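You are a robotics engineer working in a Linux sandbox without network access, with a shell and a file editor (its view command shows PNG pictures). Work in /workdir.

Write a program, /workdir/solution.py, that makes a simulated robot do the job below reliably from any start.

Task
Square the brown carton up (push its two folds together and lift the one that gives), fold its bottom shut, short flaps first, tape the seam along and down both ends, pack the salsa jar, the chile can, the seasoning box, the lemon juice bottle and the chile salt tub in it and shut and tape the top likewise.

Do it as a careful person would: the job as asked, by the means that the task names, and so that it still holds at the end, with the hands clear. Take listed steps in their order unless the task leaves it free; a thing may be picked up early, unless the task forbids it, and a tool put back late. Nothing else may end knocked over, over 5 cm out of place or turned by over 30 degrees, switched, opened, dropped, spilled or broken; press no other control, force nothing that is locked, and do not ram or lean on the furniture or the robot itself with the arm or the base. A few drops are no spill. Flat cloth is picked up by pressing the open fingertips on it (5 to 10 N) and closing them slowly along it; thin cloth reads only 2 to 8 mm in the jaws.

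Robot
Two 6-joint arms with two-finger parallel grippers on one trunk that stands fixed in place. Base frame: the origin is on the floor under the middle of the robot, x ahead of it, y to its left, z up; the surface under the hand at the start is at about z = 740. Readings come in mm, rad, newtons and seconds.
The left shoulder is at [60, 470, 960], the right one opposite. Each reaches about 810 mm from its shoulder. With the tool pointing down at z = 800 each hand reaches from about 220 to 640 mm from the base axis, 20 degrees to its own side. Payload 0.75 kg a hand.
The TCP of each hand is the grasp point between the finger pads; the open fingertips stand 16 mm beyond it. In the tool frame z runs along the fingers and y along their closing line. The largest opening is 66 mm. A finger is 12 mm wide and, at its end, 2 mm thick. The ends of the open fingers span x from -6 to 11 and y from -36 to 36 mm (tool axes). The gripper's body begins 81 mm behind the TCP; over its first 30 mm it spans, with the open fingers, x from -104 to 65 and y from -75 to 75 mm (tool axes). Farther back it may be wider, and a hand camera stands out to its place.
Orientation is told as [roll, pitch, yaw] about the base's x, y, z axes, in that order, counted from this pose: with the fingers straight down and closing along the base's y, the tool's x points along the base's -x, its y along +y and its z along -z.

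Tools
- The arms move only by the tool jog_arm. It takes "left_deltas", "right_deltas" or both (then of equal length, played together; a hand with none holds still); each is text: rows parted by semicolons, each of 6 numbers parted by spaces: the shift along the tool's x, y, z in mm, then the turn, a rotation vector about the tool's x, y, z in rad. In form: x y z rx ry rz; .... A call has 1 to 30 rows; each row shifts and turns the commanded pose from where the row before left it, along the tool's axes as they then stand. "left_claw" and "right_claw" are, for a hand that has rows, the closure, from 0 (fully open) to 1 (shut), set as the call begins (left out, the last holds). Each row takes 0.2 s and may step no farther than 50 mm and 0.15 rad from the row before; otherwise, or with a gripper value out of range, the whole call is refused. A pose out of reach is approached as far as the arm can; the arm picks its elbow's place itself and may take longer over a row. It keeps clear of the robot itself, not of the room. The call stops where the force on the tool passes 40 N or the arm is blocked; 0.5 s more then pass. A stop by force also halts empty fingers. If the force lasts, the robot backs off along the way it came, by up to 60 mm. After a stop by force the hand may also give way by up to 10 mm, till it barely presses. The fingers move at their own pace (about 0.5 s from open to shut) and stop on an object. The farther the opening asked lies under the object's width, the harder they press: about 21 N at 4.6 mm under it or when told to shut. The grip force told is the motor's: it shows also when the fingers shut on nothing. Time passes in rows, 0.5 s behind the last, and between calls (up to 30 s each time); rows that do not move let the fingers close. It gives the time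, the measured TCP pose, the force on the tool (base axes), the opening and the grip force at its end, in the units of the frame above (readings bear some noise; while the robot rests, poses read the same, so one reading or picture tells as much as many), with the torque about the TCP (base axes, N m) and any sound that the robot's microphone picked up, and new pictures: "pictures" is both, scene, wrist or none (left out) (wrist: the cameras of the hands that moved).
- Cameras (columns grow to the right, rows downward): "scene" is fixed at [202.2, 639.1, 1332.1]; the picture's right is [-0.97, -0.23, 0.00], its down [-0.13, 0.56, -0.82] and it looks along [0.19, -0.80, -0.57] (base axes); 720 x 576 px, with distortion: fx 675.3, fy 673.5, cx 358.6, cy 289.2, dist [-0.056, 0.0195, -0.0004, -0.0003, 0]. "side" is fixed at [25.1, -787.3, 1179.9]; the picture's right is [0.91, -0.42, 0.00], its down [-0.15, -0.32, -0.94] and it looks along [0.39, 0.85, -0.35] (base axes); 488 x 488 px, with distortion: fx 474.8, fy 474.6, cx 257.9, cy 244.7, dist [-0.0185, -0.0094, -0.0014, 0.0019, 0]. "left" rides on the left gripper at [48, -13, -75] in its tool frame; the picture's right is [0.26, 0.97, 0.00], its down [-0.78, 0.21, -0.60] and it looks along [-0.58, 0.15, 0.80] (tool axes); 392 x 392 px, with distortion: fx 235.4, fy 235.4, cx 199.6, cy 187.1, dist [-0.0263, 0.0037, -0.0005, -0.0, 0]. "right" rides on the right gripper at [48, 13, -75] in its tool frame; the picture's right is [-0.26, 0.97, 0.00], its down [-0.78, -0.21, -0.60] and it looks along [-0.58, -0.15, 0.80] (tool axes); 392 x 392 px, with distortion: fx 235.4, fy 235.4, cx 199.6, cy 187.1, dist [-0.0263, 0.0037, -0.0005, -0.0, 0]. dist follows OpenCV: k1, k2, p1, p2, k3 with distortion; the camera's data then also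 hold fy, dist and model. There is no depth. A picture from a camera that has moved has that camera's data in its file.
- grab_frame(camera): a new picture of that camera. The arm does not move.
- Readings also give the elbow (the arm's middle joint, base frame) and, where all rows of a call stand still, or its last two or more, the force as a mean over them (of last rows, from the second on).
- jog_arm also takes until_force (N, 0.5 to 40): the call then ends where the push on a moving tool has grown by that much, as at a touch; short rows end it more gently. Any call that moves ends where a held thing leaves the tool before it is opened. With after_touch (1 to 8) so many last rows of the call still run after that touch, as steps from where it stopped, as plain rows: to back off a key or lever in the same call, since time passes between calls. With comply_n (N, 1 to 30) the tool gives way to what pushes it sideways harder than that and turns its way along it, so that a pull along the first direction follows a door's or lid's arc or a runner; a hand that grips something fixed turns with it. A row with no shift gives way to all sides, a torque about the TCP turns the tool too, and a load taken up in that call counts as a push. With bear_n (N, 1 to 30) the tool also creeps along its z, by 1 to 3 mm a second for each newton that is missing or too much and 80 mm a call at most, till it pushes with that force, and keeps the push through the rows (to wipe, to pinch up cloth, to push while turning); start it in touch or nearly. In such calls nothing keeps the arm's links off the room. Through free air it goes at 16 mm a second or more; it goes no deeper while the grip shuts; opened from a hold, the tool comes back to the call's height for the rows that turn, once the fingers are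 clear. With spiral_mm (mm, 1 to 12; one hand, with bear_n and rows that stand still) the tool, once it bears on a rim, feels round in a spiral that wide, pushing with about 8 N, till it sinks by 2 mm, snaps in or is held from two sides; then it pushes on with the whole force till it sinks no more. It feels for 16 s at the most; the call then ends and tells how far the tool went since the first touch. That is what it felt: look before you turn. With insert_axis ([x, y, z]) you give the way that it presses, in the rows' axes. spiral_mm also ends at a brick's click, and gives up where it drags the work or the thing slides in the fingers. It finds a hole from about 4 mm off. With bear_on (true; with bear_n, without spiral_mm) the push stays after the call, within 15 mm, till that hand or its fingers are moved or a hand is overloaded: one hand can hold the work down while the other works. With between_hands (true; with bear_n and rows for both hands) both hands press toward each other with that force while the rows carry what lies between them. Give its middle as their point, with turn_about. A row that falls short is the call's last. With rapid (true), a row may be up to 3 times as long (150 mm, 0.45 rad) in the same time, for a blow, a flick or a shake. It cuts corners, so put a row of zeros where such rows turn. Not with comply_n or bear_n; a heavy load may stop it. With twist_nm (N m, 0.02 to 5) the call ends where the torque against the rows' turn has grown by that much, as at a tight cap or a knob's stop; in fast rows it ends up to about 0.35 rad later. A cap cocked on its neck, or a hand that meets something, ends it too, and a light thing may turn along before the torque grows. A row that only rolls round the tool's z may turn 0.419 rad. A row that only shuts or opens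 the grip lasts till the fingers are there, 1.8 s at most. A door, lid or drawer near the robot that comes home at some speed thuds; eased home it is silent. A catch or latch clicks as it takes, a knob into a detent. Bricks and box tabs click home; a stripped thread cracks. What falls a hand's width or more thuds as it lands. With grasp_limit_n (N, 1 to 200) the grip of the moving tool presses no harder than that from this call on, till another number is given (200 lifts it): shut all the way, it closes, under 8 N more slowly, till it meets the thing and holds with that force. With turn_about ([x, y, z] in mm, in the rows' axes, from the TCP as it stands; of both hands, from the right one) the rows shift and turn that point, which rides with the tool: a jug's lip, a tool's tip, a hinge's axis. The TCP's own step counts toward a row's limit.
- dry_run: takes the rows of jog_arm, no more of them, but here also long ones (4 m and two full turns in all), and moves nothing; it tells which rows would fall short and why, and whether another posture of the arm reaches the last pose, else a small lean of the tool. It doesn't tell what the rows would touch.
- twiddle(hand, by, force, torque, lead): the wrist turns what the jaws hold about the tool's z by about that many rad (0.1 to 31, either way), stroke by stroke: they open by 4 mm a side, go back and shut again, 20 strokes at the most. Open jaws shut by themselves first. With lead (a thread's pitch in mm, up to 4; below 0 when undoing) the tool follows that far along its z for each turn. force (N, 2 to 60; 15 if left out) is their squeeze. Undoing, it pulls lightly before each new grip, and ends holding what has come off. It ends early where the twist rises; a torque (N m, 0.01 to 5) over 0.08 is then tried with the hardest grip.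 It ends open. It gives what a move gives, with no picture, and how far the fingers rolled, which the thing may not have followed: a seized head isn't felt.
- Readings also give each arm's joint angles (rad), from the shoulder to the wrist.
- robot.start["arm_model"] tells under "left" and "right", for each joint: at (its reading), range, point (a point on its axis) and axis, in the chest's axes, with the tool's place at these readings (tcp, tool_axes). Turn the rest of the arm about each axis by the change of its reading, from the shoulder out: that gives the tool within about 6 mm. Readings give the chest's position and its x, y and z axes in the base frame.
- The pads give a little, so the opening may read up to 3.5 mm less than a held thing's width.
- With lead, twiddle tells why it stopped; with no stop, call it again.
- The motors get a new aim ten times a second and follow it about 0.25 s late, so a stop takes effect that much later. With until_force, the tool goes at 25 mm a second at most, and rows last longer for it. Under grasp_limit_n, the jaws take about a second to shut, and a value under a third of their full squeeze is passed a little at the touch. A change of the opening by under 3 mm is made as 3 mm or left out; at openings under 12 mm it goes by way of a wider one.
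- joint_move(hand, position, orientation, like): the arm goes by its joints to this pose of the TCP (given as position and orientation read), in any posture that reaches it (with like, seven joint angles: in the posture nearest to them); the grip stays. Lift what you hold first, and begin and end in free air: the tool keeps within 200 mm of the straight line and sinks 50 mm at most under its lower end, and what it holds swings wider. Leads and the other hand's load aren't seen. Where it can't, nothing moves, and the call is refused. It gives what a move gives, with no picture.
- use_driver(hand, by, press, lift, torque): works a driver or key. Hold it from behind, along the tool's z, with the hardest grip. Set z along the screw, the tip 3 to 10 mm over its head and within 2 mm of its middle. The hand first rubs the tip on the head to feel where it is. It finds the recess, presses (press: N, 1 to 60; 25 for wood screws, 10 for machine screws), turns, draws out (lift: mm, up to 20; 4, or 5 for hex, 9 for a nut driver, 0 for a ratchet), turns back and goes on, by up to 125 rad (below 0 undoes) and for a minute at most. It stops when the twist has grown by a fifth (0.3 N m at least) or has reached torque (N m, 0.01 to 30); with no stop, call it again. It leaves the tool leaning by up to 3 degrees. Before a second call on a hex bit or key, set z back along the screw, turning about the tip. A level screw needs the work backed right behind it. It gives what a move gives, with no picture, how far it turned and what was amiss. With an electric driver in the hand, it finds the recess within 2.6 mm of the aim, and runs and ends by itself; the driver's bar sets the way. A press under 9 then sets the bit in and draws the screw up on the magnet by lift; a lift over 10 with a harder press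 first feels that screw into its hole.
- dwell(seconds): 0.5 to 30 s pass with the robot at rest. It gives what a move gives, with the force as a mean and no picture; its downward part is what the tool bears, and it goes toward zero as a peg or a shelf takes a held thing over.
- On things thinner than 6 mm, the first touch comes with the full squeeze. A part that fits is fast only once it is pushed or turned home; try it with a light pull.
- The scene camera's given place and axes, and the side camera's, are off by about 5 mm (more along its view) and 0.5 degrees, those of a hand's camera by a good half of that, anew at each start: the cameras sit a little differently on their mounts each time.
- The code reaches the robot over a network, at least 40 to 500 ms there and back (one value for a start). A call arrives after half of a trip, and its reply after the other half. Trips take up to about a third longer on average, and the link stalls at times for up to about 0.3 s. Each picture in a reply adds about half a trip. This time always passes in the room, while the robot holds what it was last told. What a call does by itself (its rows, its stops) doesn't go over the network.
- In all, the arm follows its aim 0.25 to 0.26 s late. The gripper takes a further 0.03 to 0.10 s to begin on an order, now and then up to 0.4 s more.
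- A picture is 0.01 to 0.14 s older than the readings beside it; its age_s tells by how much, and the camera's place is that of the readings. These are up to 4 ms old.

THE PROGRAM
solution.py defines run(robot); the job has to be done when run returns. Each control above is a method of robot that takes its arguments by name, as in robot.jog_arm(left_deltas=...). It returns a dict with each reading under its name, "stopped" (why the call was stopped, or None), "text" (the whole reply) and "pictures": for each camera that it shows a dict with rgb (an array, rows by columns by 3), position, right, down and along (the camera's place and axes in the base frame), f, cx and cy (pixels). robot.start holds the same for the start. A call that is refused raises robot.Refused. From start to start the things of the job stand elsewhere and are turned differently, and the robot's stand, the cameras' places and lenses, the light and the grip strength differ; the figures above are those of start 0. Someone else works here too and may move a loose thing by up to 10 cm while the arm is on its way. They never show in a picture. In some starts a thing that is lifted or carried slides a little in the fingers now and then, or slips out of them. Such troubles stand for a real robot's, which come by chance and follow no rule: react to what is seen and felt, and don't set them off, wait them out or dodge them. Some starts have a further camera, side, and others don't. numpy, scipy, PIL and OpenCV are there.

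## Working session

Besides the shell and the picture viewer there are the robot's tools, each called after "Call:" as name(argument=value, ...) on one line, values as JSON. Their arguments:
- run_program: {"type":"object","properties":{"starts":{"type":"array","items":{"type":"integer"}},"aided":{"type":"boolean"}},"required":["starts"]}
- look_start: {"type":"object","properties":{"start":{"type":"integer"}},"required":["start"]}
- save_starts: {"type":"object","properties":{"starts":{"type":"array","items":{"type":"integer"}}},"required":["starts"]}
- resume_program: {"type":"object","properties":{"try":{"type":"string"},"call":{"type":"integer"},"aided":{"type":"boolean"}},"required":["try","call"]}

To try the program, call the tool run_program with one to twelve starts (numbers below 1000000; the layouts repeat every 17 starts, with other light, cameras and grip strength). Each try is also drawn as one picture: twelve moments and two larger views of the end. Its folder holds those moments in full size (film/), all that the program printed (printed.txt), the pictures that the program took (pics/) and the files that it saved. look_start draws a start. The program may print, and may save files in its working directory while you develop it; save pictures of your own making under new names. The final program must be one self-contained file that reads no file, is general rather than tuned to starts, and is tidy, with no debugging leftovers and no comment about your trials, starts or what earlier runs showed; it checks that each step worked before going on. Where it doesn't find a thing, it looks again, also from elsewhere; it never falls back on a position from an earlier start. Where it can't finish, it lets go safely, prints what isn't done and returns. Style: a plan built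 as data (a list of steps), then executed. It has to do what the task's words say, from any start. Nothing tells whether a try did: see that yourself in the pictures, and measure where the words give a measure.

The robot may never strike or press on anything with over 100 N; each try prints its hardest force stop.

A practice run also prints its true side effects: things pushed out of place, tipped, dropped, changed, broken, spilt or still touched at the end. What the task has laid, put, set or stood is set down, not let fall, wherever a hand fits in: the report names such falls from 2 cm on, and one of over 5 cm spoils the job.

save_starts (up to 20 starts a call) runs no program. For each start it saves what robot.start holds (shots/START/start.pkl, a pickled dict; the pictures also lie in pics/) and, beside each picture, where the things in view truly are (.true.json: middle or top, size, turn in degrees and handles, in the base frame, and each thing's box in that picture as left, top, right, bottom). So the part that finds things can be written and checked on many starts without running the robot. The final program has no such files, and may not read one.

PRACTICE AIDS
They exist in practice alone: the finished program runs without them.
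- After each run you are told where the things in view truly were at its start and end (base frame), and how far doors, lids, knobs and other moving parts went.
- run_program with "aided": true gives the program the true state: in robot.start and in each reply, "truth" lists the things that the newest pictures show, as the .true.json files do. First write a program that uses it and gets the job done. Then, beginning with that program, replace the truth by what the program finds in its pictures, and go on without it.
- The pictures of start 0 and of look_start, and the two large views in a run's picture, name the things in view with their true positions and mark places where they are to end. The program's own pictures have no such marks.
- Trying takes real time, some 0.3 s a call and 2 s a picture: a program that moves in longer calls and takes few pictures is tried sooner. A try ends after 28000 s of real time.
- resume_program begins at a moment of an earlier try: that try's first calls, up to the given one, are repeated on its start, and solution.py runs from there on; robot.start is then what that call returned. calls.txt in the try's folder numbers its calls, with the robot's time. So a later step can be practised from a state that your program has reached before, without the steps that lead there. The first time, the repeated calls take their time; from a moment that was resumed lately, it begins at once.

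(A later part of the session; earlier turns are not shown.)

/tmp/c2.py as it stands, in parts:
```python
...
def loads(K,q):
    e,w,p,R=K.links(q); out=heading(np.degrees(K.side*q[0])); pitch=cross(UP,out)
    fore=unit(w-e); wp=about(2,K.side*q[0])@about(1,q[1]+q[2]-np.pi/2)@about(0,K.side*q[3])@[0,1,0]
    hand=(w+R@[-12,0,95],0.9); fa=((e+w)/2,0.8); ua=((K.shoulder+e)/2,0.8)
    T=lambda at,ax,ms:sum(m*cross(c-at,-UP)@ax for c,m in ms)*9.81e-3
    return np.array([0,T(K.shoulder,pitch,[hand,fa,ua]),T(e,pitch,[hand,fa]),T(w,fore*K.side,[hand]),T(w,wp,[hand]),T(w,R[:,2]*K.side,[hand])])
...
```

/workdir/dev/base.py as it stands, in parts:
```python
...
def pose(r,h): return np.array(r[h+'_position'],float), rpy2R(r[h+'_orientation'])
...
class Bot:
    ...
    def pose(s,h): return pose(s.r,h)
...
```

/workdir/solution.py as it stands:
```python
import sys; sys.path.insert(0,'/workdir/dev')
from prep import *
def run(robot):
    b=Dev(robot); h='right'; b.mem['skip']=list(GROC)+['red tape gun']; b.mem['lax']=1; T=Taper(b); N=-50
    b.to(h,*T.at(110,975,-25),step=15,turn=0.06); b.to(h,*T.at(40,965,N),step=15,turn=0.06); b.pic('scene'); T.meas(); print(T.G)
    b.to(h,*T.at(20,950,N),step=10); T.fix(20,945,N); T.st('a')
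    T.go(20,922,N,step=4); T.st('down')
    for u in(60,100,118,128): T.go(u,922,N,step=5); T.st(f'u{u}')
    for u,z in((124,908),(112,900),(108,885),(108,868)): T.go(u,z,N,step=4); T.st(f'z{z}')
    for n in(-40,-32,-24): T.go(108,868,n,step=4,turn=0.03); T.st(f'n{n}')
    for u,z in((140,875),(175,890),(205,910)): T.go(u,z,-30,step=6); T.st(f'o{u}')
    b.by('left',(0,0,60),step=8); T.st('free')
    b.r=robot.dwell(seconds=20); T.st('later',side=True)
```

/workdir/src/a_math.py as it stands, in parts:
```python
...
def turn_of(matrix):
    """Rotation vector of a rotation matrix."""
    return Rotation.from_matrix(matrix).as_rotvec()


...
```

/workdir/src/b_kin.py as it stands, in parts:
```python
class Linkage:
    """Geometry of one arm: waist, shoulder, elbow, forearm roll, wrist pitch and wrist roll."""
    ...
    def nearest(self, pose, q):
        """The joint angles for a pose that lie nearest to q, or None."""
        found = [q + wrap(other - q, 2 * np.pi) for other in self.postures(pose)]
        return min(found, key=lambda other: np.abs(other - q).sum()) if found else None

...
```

View /workdir/start0/pics/000_scene.png

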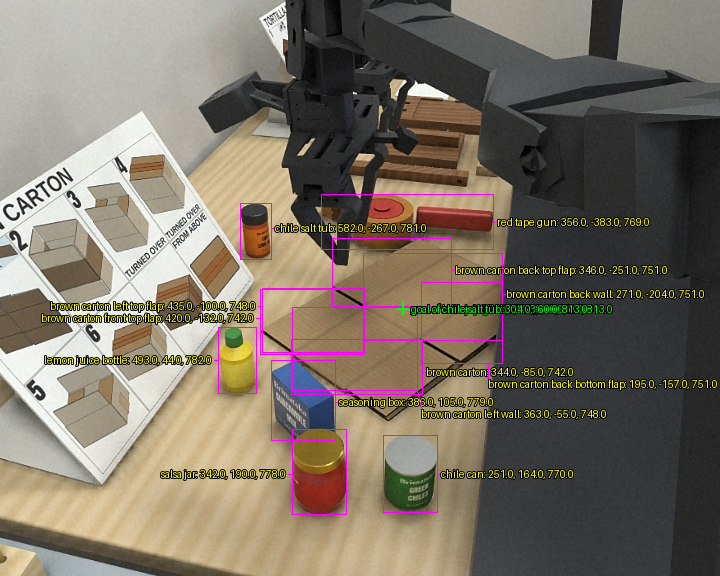

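```bash
cd /workdir; cat dev/fake.py; cat runs/068_start7/solution.py; timeout 100 python3 -c "
import pickle,numpy as np
X=pickle.load(open('runs/068_start7/D.pkl','rb'))
print(X.keys()); s=X['start']; print([k for k in s]); print(X['D'][0].keys())
print({k:(v if k!='rgb' else v.shape) for k,v in X['D'][0]['pic'].items()})
print(X['D'][0].get('r'))
"; cat dev/layouts.py
```

```text
"""kinematic stand-in: python3 dev/fake.py START  |  python3 dev/fake.py RUN TIME"""
import sys,glob; sys.path.insert(0,'/workdir/dev'); sys.path.insert(0,'/workdir')
from geo import *
class Refused(Exception): pass
class Fake:
    fake=1; Refused=Refused
    def __init__(s,a):
        if len(a)==1:
            s.start=pickle.load(open(f'/workdir/shots/{a[0]}/start.pkl','rb'))
            T={}
            for f in glob.glob(f'/workdir/shots/{a[0]}/pics/*.true.json'): T.update({t['name']:t for t in json.load(open(f))['things']})
            s.truth=s.start['truth']=list(T.values()); st=s.start
        else:
            d=glob.glob(f'/workdir/runs/{a[0]}_*')[0]; L=pickle.load(open(d+'/replies.pkl','rb'))
            s.start=min(L,key=lambda r:abs(r['time_s']-float(a[1]))); st=pickle.load(open(f"/workdir/shots/{int(d.split('start')[1])%17}/start.pkl",'rb'))
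            H=pickle.load(open(d+'/hist.pkl','rb')); ks=sorted(H); k=[k for k in ks if k[0]>=s.start['time_s']-0.01]
            s.truth=list(pickle.loads(H[k[min(1,len(k)-1)]])[1]['T'].values()); s.cmd0=pickle.loads(H[k[0]])[0]
        s.K={h:Kin(st['arm_model'][h],np.array(st['chest position'])) for h in('left','right')}
        s.r={k:v for k,v in s.start.items() if k!='pictures'}; s.cmd=getattr(s,'cmd0',None) or {h:pose(s.r,h) for h in s.K}
    def put(s,h,q):
        p,R=s.cmd[h]; s.r[h+'_position']=list(p); s.r[h+'_orientation']=list(R2rpy(R)); s.r[h+'_joint angles']=q7(q); s.r['stopped']=None; s.r['text']=''
    def jog_arm(s,**k):
        for h in s.K:
            if h+'_deltas' in k:
                p,R=s.cmd[h]; q=q6(s.r,h)
                for row in k[h+'_deltas'].split(';'):
                    v=np.array(row.split(),float); p=p+R@v[:3]; R=R@rv(v[3:]); q,e=s.K[h].ik(p,R,q,15)
                    assert np.linalg.norm(v[:3])<=50.01 and np.linalg.norm(v[3:])<=0.1501,v
                s.cmd[h]=(p,R); s.put(h,q)
                if h+'_claw' in k: s.r[h+'_finger_gap']=66*(1-k[h+'_claw'])
        return dict(s.r)
    def joint_move(s,hand,position,orientation,like):
        s.cmd[hand]=(np.array(position),rpy2R(orientation)); s.put(hand,np.array(like)[[0,1,3,4,5,6]]); return dict(s.r)
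    def dwell(s,seconds): return dict(s.r)
    def grab_frame(s,camera): return dict(s.r,truth=s.truth,pictures={camera:{}})
import solution, base, builtins
base.Bot.show=lambda s,tag='': print(tag.split()[0] if tag else '',end=' ')
solution.run(Fake(sys.argv[1:]))
import sys; sys.path.insert(0,'/workdir/dev')
from prep import *
import types
K=types.ModuleType('K'); exec(open('/workdir/src/a_math.py').read()+open('/workdir/src/b_kin.py').read(),K.__dict__)
def run(robot):
    b=Dev(robot); b.pic('scene'); rng=np.random.default_rng(1); D=[]; C,u,v=carton(b); M=C+70*u
    b.hop('right',np.array([250.,-400,1050]),DOWN)
    for h in('left','right'):
        L=K.Linkage(h,robot.start); home=(np.array([300.,-S[h]*250,1020]),DOWN); b.hop(h,*home); qh=q6(b.r,h); q=L.nearest(home,qh); n=0
        for tries in range(30000):
            if n>=24: break
            q2=np.array([rng.uniform(.4,1.5),rng.uniform(-.6,1.0),rng.uniform(.6,2.3),rng.uniform(-1.9,1.9),rng.uniform(.3,2.0),rng.uniform(-2.8,2.8)])
            if n%3: q2=q+rng.uniform(-.15,.15,6)
            p,R=L.pose(q2); c=p+R@CAMP[h]; d=M-c
            if not(900<p[2]<1100 and 150<p[0]<480 and 230<np.linalg.norm(d)<480 and unit(d)@R@unit([-.45,0,.9])>.9 and L.room(q2)>.2): continue
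            path=[q+(q2-q)*k/m for m in [max(3,int(abs(q2-q).max()/.05)+1)] for k in range(1,m+1)]; P=[L.pose(x) for x in path]
            if any(p[2]<890 or not 120<p[0]<490 or R[2,2]>-0.25 or (p+R@[-110,0,-110])[2]<900 for p,R in P): continue
            if max(np.linalg.norm(logR(a[1].T@c_[1])) for a,c_ in zip([L.pose(q)]+P,P))>.148: continue
            Bot.jog(b,{h:P}); pic=b.pic(h); n+=1
            D.append(dict(h=h,q0=q,q=q2,read=L.nearest(b.pose(h),q2),pic=pic,truth=b.truth,r={k:v for k,v in b.r.items() if k!='pictures'})); q=q2
        b.hop(h,np.array([250.,-S[h]*400,1050]),DOWN,qh); print(h,n,tries)
    if type(robot).__name__!='Fake': pickle.dump(dict(D=D,start=robot.start,scene=b.pic('scene'),truth=b.mem['T']),open('D.pkl','wb'))
dict_keys(['D', 'start', 'scene', 'truth'])
['stopped', 'text', 'time_s', 'left_position', 'left_orientation', 'left_wrist_force', 'left_ft_torque', 'left_finger_gap', 'left_gripper_force', 'left_joint angles', 'left_elbow', 'right_position', 'right_orientation', 'right_wrist_force', 'right_ft_torque', 'right_finger_gap', 'right_gripper_force', 'right_joint angles', 'right_elbow', 'chest position', 'chest axes', 'truth', 'pictures', 'arm_model']
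dict_keys(['h', 'q0', 'q', 'read', 'pic', 'truth', 'r'])
{'position': array([ 368.3,  233.2, 1057. ]), 'right': array([-0.6015, -0.4811,  0.6379]), 'down': array([-0.6309,  0.7758, -0.0098]), 'along': array([-0.4901, -0.4083, -0.7701]), 'f': 235.4, 'cx': 199.6, 'cy': 187.1, 'fy': 235.4, 'dist': array([-0.0263,  0.0037, -0.0005, -0.    ,  0.    ]), 'model': 'radial', 'age_s': 0.051, 'rgb': (392, 392, 3)}
{'stopped': None, 'text': "time_s: 10.2\nleft_position: [327.6, 194.0, 988.1]\nleft_orientation: [0.681, 0.661, 2.47]\nleft_wrist_force: [0.1, 0.0, 3.3]\nleft_ft_torque: [0.05, 0.08, -0.24]\nleft_finger_gap: 65.9\nleft_gripper_force: 0.0\nleft_joint angles: [0.412, -0.072, 0.0, 2.178, 1.1, 0.963, 1.998]\nleft_elbow: [95.1, 455.2, 1263.9]\nright_position: [250.3, -399.3, 1047.0]\nright_orientation: [-0.005, 0.014, 0.001]\nright_wrist_force: [3.4, 2.9, 2.1]\nright_ft_torque: [0.06, -0.14, 0.0]\nright_finger_gap: 65.9\nright_gripper_force: 0.1\nright_joint angles: [0.356, -0.508, 0.0, 2.093, 0.002, 1.573, 0.356]\nright_elbow: [-28.0, -503.0, 1251.2]\nleft joints allow a turn about the tool's z of: [5.061, -1.047]\nchest position: [0.1, 0.1, 959.8]\nchest axes: [[1.0, 0.0, 0.0], [0.0, 1.0, 0.0], [0.0, 0.0, 1.0]]", 'time_s': 10.2, 'left_position': [327.6, 194.0, 988.1], 'left_orientation': [0.681, 0.661, 2.47], 'left_wrist_force': [0.1, 0.0, 3.3], 'left_ft_torque': [0.05, 0.08, -0.24], 'left_finger_gap': 65.9, 'left_gripper_force': 0.0, 'left_joint angles': [0.412, -0.072, 0.0, 2.178, 1.1, 0.963, 1.998], 'left_elbow': [95.1, 455.2, 1263.9], 'right_position': [250.3, -399.3, 1047.0], 'right_orientation': [-0.005, 0.014, 0.001], 'right_wrist_force': [3.4, 2.9, 2.1], 'right_ft_torque': [0.06, -0.14, 0.0], 'right_finger_gap': 65.9, 'right_gripper_force': 0.1, 'right_joint angles':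 [0.356, -0.508, 0.0, 2.093, 0.002, 1.573, 0.356], 'right_elbow': [-28.0, -503.0, 1251.2], "left joints allow a turn about the tool's z of": [5.061, -1.047], 'chest position': [0.1, 0.1, 959.8], 'chest axes': [[1.0, 0.0, 0.0], [0.0, 1.0, 0.0], [0.0, 0.0, 1.0]], 'truth': [{'name': 'brown carton', 'centre': [315.0, 75.0, 742.0], 'size': [210.0, 106.0, 4.0], 'yaw': -90.0, 'tilt': 0, 'foot_top_z': [740.0, 743.0]}, {'name': 'salsa jar', 'centre': [417.0, 287.0, 778.0], 'size': [56.0, 56.0, 76.0], 'yaw': 28.0, 'tilt': 0, 'foot_top_z': [740.0, 816.0]}, {'name': 'brown carton inside', 'top': [268.0, 75.0, 813.0], 'size': [198.0, 128.0], 'yaw': -90.0}, {'name': 'chile can', 'centre': [499.0, 32.0, 770.0], 'size': [54.0, 54.0, 60.0], 'yaw': 83.0, 'tilt': 0, 'foot_top_z': [740.0, 800.0]}, {'name': 'seasoning box', 'centre': [526.0, 219.0, 779.0], 'size': [76.0, 34.0, 78.0], 'yaw': 67.0, 'tilt': 0, 'foot_top_z': [740.0, 818.0]}, {'name': 'lemon juice bottle', 'centre': [474.0, -83.0, 782.0], 'size': [42.0, 42.0, 84.0], 'yaw': -48.0, 'tilt': 0, 'foot_top_z': [740.0, 824.0]}, {'name': 'chile salt tub', 'centre': [490.0, -160.0, 781.0], 'size': [43.0, 43.0, 82.0], 'yaw': -90.0, 'tilt': 0, 'foot_top_z': [740.0, 822.0]}, {'name': 'brown carton left wall', 'centre': [315.0, 110.0, 748.0], 'moves': 'turns', 'axis': [-1.0, 0.0, 0.0], 'pivot': [315.0, 40.0, 749.0], 'now': 2.0, 'shut_open': [90.0, 0.0]}, {'name': 'brown carton left top flap', 'centre': [400.0, 110.0, 748.0], 'handles': [[427.0, 110.0, 748.0]], 'moves': 'turns', 'axis': [0.0, 1.0, -0.03], 'pivot': [364.0, 110.0, 748.0], 'now': 0.0, 'shut_open': [90.0, 0.0]}, {'name': 'brown carton left bottom flap', 'centre': [230.0, 110.0, 748.0], 'handles': [[203.0, 88.0, 749.0]], 'moves': 'turns', 'axis': [0.0, -1.0, 0.03], 'pivot': [266.0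, 110.0, 748.0], 'now': 0.0, 'shut_open': [90.0, 0.0]}, {'name': 'brown carton front top flap', 'centre': [404.0, 75.0, 742.0], 'handles': [[431.0, 75.0, 742.0]], 'moves': 'turns', 'axis': [0.0, -1.0, 0.0], 'pivot': [368.0, 75.0, 742.0], 'now': 0.0, 'shut_open': [90.0, 0.0]}, {'name': 'brown carton front bottom flap', 'centre': [226.0, 75.0, 742.0], 'handles': [[199.0, 109.0, 742.0]], 'moves': 'turns', 'axis': [0.0, 1.0, 0.0], 'pivot': [262.0, 75.0, 742.0], 'now': 0.0, 'shut_open': [90.0, 0.0]}, {'name': 'tall press post', 'centre': [230.0, -581.0, 790.0], 'size': [20.0, 30.0, 90.0], 'yaw': -90.0, 'tilt': 0, 'foot_top_z': [745.0, 835.0]}, {'name': 'red tape gun', 'centre': [356.0, -283.0, 769.0], 'size': [307.0, 125.0, 58.0], 'yaw': 5.0, 'tilt': 0, 'foot_top_z': [740.0, 798.0], 'handles': [[264.0, -308.0, 769.0]]}, {'name': 'press lever', 'centre': [399.0, -513.0, 751.0], 'size': [30.0, 22.0, 267.0], 'yaw': -90.0, 'tilt': 90, 'foot_top_z': [740.0, 762.0]}, {'name': 'short press post', 'centre': [230.0, -629.0, 778.0], 'size': [20.0, 30.0, 66.0], 'yaw': -90.0, 'tilt': 0, 'foot_top_z': [745.0, 811.0]}]}
import sys; sys.path.insert(0,'/workdir/dev')
from base import *; from cam import *
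import glob
tiles=[]
for s in range(17):
    st=pickle.load(open(f'shots/{s}/start.pkl','rb'))
    T={}
    for f in glob.glob(f'shots/{s}/pics/*.true.json'):
        d=json.load(open(f))
        for t in (d if isinstance(d,list) else d['things']): T[t['name']]=t
    x0,x1,y0,y1,res=100,760,-620,620,2.5
    img=Cam(st['pictures']['scene']).ortho(x0,x1,y0,y1,740,res)
    img=np.ascontiguousarray(img)
    def px(p): return (int((y1-p[1])/res),int((x1-p[0])/res))
    for n,t in T.items():
        if 'size' in t and 'centre' in t:
            c=np.array(t['centre'][:2]); a=rad(t['yaw']); u=np.array([np.cos(a),np.sin(a)]); v=np.array([-u[1],u[0]])
            sx,sy=t['size'][:2]
            if n=='brown carton': c=c+u*70; sx,sy=350,246
            P=[px(c+u*i*sx/2+v*j*sy/2) for i,j in((1,1),(1,-1),(-1,-1),(-1,1))]
            cv2.polylines(img,[np.array(P)],True,(255,0,255),1)
    for y in range(-600,601,100): cv2.line(img,px((100,y)),px((115,y)),(0,255,255),1)
    for x in range(200,701,100): cv2.line(img,px((x,620)),px((x,600)),(0,255,255),1)
    cv2.putText(img,str(s),(5,20),0,.6,(0,255,255),2)
    tiles.append(img)
tiles.append(tiles[0]*0)
Image.fromarray(np.vstack([np.hstack(tiles[i:i+3]) for i in range(0,18,3)])).save('pics/layouts.png')
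```

```bash
cd /workdir; timeout 100 python3 -c "
import json
for s in range(17):
    T={}
    import glob
    for f in glob.glob(f'shots/{s}/pics/*.true.json'):
        for t in json.load(open(f))['things']: T[t['name']]=t
    o=str(s)+' '
    for n in ['brown carton','salsa jar','chile can','seasoning box','lemon juice bottle','chile salt tub','red tape gun']:
        t=T.get(n)
        o+=n.split()[-1]+(' (%d,%d'%tuple(t['centre'][:2])+(',%d) '%t['yaw'] if n[0] in 'br' or 'box' in n else ') ') if t else ' ? ')
    print(o, 'side' if glob.glob(f'shots/{s}/pics/*side*') else '')
"; ls runs/068_start7 | head; head -20 runs/068_start7/calls.txt
```

```text
0 carton (344,-85,-122) jar (342,190) can (251,164) box (386,105,142) bottle (493,44) tub (582,-267) gun (356,-383,5)  side
1 carton (409,-49,-110) jar (309,146) can (450,123) box (581,-74,74) bottle (585,187) tub (597,-172) gun ?  side
2 carton (353,27,-124) jar (289,231) can (496,304) box (411,231,68) bottle (545,-6) tub (498,-131) gun ?  side
3 carton (404,55,-89) jar (427,267) can (629,299) box (587,184,-15) bottle (598,68) tub (601,-116) gun (406,-283,5)  side
4 carton (324,-75,-84) jar (461,183) can (288,139) box (501,21,-35) bottle (496,-118) tub (516,-221) gun ?  side
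5 carton (305,-73,-90) jar (340,204) can (457,158) box (502,-45,95) bottle (493,-131) tub (487,-211) gun (356,-383,5)  side
6 carton (315,25,-90) jar (312,266) can (320,184) box (506,81,-143) bottle (441,161) tub (530,-193) gun ?  side
7 carton (315,75,-90) jar (417,287) can (499,32) box (526,219,67) bottle (474,-83) tub (490,-160) gun (356,-283,5)  side
8 carton (331,-124,-75) jar (337,125) can (503,139) box (467,63,13) bottle (550,-254) tub (576,-130) gun ?  side
9 carton (385,50,-95) jar (518,269) can (366,253) box (575,174,48) bottle (564,2) tub (543,-97) gun ?  side
10 carton (283,-6,-103) jar (244,268) can (374,220) box (500,177,56) bottle (463,-61) tub (539,11) gun (356,-333,5)  side
11 carton (299,23,-104) jar (526,-11) can (291,221) box (494,166,58) bottle (457,-91) tub (512,-211) gun ?  side
12 carton (277,48,-80) jar (212,237) can (450,189) box (498,93,-68) bottle (499,-65) tub (524,-219) gun ?  side
13 carton (293,91,-96) jar (285,310) can (414,347) box (489,265,150) bottle (494,31) tub (511,-116) gun ?  side
14 carton (353,-3,-94) jar (268,252) can (548,206) box (560,72,2) bottle (546,-39) tub (576,-147) gun ?  side
15 carton (323,37,-81) jar (410,206) can (498,251) box (531,76,-138) bottle (528,-172) tub (565,-30) gun ?  side
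16 carton (348,-35,-109) jar (342,240) can (301,152) box (465,170,12) bottle (534,-74) tub (495,-201) gun ?  side
D.pkl
calls.txt
film
film.png
hist.pkl
pics
printed.txt
replies.pkl
solution.py
1 0.3 s grab_frame
2 2.7 s joint_move
3 4.2 s joint_move
4 10.2 s jog_arm
5 10.6 s grab_frame
6 12.3 s jog_arm
7 12.7 s grab_frame
8 14.3 s jog_arm
9 14.7 s grab_frame
10 21.7 s jog_arm
11 28.6 s jog_arm
12 31.0 s jog_arm
13 31.4 s grab_frame
14 33.2 s jog_arm
15 33.6 s grab_frame
16 35.3 s jog_arm
17 35.8 s grab_frame
18 42.0 s jog_arm
19 42.4 s grab_frame
20 44.1 s jog_arm
```

```bash
cd /workdir; cat > /tmp/k1.py <<'EOF'
exec(open('/workdir/dev/lab.py').read())
def jac(K,q):
    p,R=K.pose(q); J=[]
    for e in np.eye(6)*1e-5:
        a,B=K.pose(q+e); J.append(np.r_[(a-p)/1e3,turn_of(B@R.T)]/1e-5)
    return np.array(J).T
np.set_printoptions(precision=2)
for s in(7,3):
  X=pickle.load(open(f'/workdir/runs/068_start{s}/D.pkl','rb'))
  for h in HANDS:
    K=Linkage(h,X['start']); T=[];E=[];W=[]
    for x in X['D']:
        if x['h']!=h: continue
        r=x['r']; T.append(jac(K,x['read']).T@np.r_[r[h+'_wrist_force'],r[h+'_ft_torque']]); E.append(x['q']-x['read']); W.append(np.clip((x['q']-x['q0'])/.02,-1,1))
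    T=np.array(T);E=np.array(E);W=np.array(W)
    for j in range(6):
        A=np.c_[E[:,j],np.ones(len(E))]; c=np.linalg.lstsq(A,T[:,j],rcond=None)[0]; B=np.c_[W[:,j],np.ones(len(E))]; d=np.linalg.lstsq(B,E[:,j],rcond=None)[0]
        print(s,h,j,'K %.1f Nm/rad zero at %.1f mrad, res %.3f Nm | band %.1f bias %.1f res %.1f'%(-c[0],-c[1]/c[0]*1e3,(A@c-T[:,j]).std(),d[0]*1e3,d[1]*1e3,(B@d-E[:,j]).std()*1e3))
EOF
timeout 200 python3 /tmp/k1.py
```

```text
7 left 0 K 37.1 Nm/rad zero at 5.1 mrad, res 0.715 Nm | band 2.6 bias -2.5 res 3.4
7 left 1 K 51.3 Nm/rad zero at -3.5 mrad, res 1.094 Nm | band 12.4 bias -17.1 res 6.7
7 left 2 K 182.4 Nm/rad zero at -4.9 mrad, res 1.686 Nm | band 8.7 bias -6.2 res 6.6
7 left 3 K 6.1 Nm/rad zero at -11.0 mrad, res 0.336 Nm | band 4.8 bias 3.3 res 4.3
7 left 4 K -103.3 Nm/rad zero at -0.3 mrad, res 1.550 Nm | band 5.5 bias -0.1 res 4.5
7 left 5 K -1.9 Nm/rad zero at 0.8 mrad, res 0.063 Nm | band 3.2 bias -4.1 res 5.0
7 right 0 K 51.3 Nm/rad zero at 1.8 mrad, res 0.863 Nm | band 2.5 bias 1.3 res 2.4
7 right 1 K 35.1 Nm/rad zero at 5.2 mrad, res 1.062 Nm | band 12.0 bias -17.3 res 4.6
7 right 2 K 248.5 Nm/rad zero at -7.3 mrad, res 1.544 Nm | band 8.6 bias -8.8 res 5.5
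7 right 3 K 25.3 Nm/rad zero at 1.4 mrad, res 0.271 Nm | band 3.1 bias 1.2 res 4.4
7 right 4 K -24.9 Nm/rad zero at -15.1 mrad, res 2.017 Nm | band 3.9 bias 2.1 res 3.6
7 right 5 K 2.5 Nm/rad zero at 1.6 mrad, res 0.055 Nm | band 3.7 bias 0.7 res 5.2
3 left 0 K -30.4 Nm/rad zero at -9.3 mrad, res 0.765 Nm | band 2.0 bias -1.5 res 3.4
3 left 1 K 67.9 Nm/rad zero at -7.2 mrad, res 1.171 Nm | band 8.8 bias -13.8 res 7.5
3 left 2 K 224.4 Nm/rad zero at -7.7 mrad, res 1.554 Nm | band 8.4 bias -8.9 res 5.0
3 left 3 K -3.0 Nm/rad zero at 16.1 mrad, res 0.356 Nm | band 5.1 bias 0.8 res 8.6
3 left 4 K -76.6 Nm/rad zero at -3.8 mrad, res 1.456 Nm | band 4.3 bias 0.1 res 3.8
3 left 5 K 1.0 Nm/rad zero at 14.3 mrad, res 0.061 Nm | band 5.8 bias -3.4 res 11.3
3 right 0 K -4.9 Nm/rad zero at -4.0 mrad, res 0.656 Nm | band 2.1 bias 0.8 res 2.1
3 right 1 K 80.2 Nm/rad zero at -4.5 mrad, res 1.042 Nm | band 9.9 bias -14.3 res 4.6
3 right 2 K 199.2 Nm/rad zero at -4.0 mrad, res 1.985 Nm | band 7.3 bias -8.0 res 5.5
3 right 3 K 28.5 Nm/rad zero at 4.4 mrad, res 0.260 Nm | band 4.3 bias 1.1 res 4.3
3 right 4 K 26.7 Nm/rad zero at 26.2 mrad, res 1.670 Nm | band 2.7 bias -1.1 res 3.9
3 right 5 K 3.5 Nm/rad zero at 6.1 mrad, res 0.050 Nm | band 1.5 bias -1.2 res 4.9
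```

```bash
cd /workdir; cat > /tmp/k2.py <<'EOF'
exec(open('/workdir/dev/lab.py').read())
def jac(K,q):
    p,R=K.pose(q); J=[]
    for e in np.eye(6)*1e-5:
        a,B=K.pose(q+e); J.append(np.r_[(a-p)/1e3,turn_of(B@R.T)]/1e-5)
    return np.array(J).T
np.set_printoptions(precision=2)
st=pickle.load(open('shots/7/start.pkl','rb'))
D={h:[] for h in HANDS}
for n in(38,39,40,41,43,44,45,46,47,56,57,58,59,60):
  for d in glob.glob(f'runs/{n:03d}_*'):
    try: L=pickle.load(open(d+'/replies.pkl','rb')); H=pickle.load(open(d+'/hist.pkl','rb'))
    except Exception as e: continue
    for r in L:
        k=(r['time_s'],tuple(r['right_position']),tuple(r['left_position']))
        if k not in H or r['stopped']: continue
        cmd=pickle.loads(H[k])[0]
        for h in HANDS:
            K=Linkage(h,st); q=np.array(r[h+'_joint angles'])[K.JOINTS]; c=K.nearest(cmd[h],q)
            if c is None or abs(q[4])<.3: continue
            J=jac(K,q); D[h].append((c-q,J[:3].T@r[h+'_wrist_force'],J[3:].T@r[h+'_ft_torque'],r[h+'_wrist_force'],r[h+'_ft_torque']))
for h in HANDS:
    E,A,B,F,T=[np.array(x) for x in zip(*D[h])]; print(h,len(E),'F sd',F.std(0),'T sd',T.std(0))
    for j in range(6):
        M=np.c_[A[:,j],B[:,j],np.ones(len(E))]; c=np.linalg.lstsq(M,E[:,j],rcond=None)[0]
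        print(j,'K(force) %.0f K(torque) %.0f bias %.1f res %.1f of %.1f mrad'%(-1/c[0] if abs(c[0])>1e-9 else 0,-1/c[1],c[2]*1e3,(M@c-E[:,j]).std()*1e3,E[:,j].std()*1e3))
EOF
timeout 300 python3 /tmp/k2.py
```

```text
Traceback (most recent call last):
  File "/tmp/k2.py", line 17, in <module>
    cmd=pickle.loads(H[k])[0]
        ~~~~~~~~~~~~^^^^^^
ModuleNotFoundError: No module named 'base'
```

```bash
cd /workdir; sed -i "1a sys.path.insert(0,'/workdir/dev')" /tmp/k2.py; timeout 300 python3 /tmp/k2.py
```

```text
left 252 F sd [5.86 5.61 7.72] T sd [0.2  0.24 0.14]
0 K(force) 115 K(torque) 62 bias -4.0 res 7.7 of 11.2 mrad
1 K(force) 223 K(torque) 61 bias -6.8 res 8.4 of 13.8 mrad
2 K(force) 602 K(torque) -46 bias 4.3 res 8.7 of 11.3 mrad
3 K(force) 403 K(torque) 48 bias 0.1 res 7.9 of 8.7 mrad
4 K(force) 267 K(torque) 74 bias -0.5 res 7.1 of 9.8 mrad
5 K(force) 0 K(torque) 13 bias -1.3 res 9.5 of 12.9 mrad
right 252 F sd [6.21 9.   8.44] T sd [0.28 0.15 0.16]
0 K(force) 100 K(torque) 35 bias 1.6 res 8.0 of 16.2 mrad
1 K(force) 267 K(torque) 54 bias -3.0 res 12.7 of 21.4 mrad
2 K(force) 414 K(torque) -189 bias -6.0 res 9.9 of 14.1 mrad
3 K(force) 143 K(torque) 34 bias 0.8 res 6.5 of 10.5 mrad
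4 K(force) 610 K(torque) 69 bias 3.1 res 6.8 of 8.0 mrad
5 K(force) 0 K(torque) 26 bias 1.3 res 10.1 of 10.6 mrad
```

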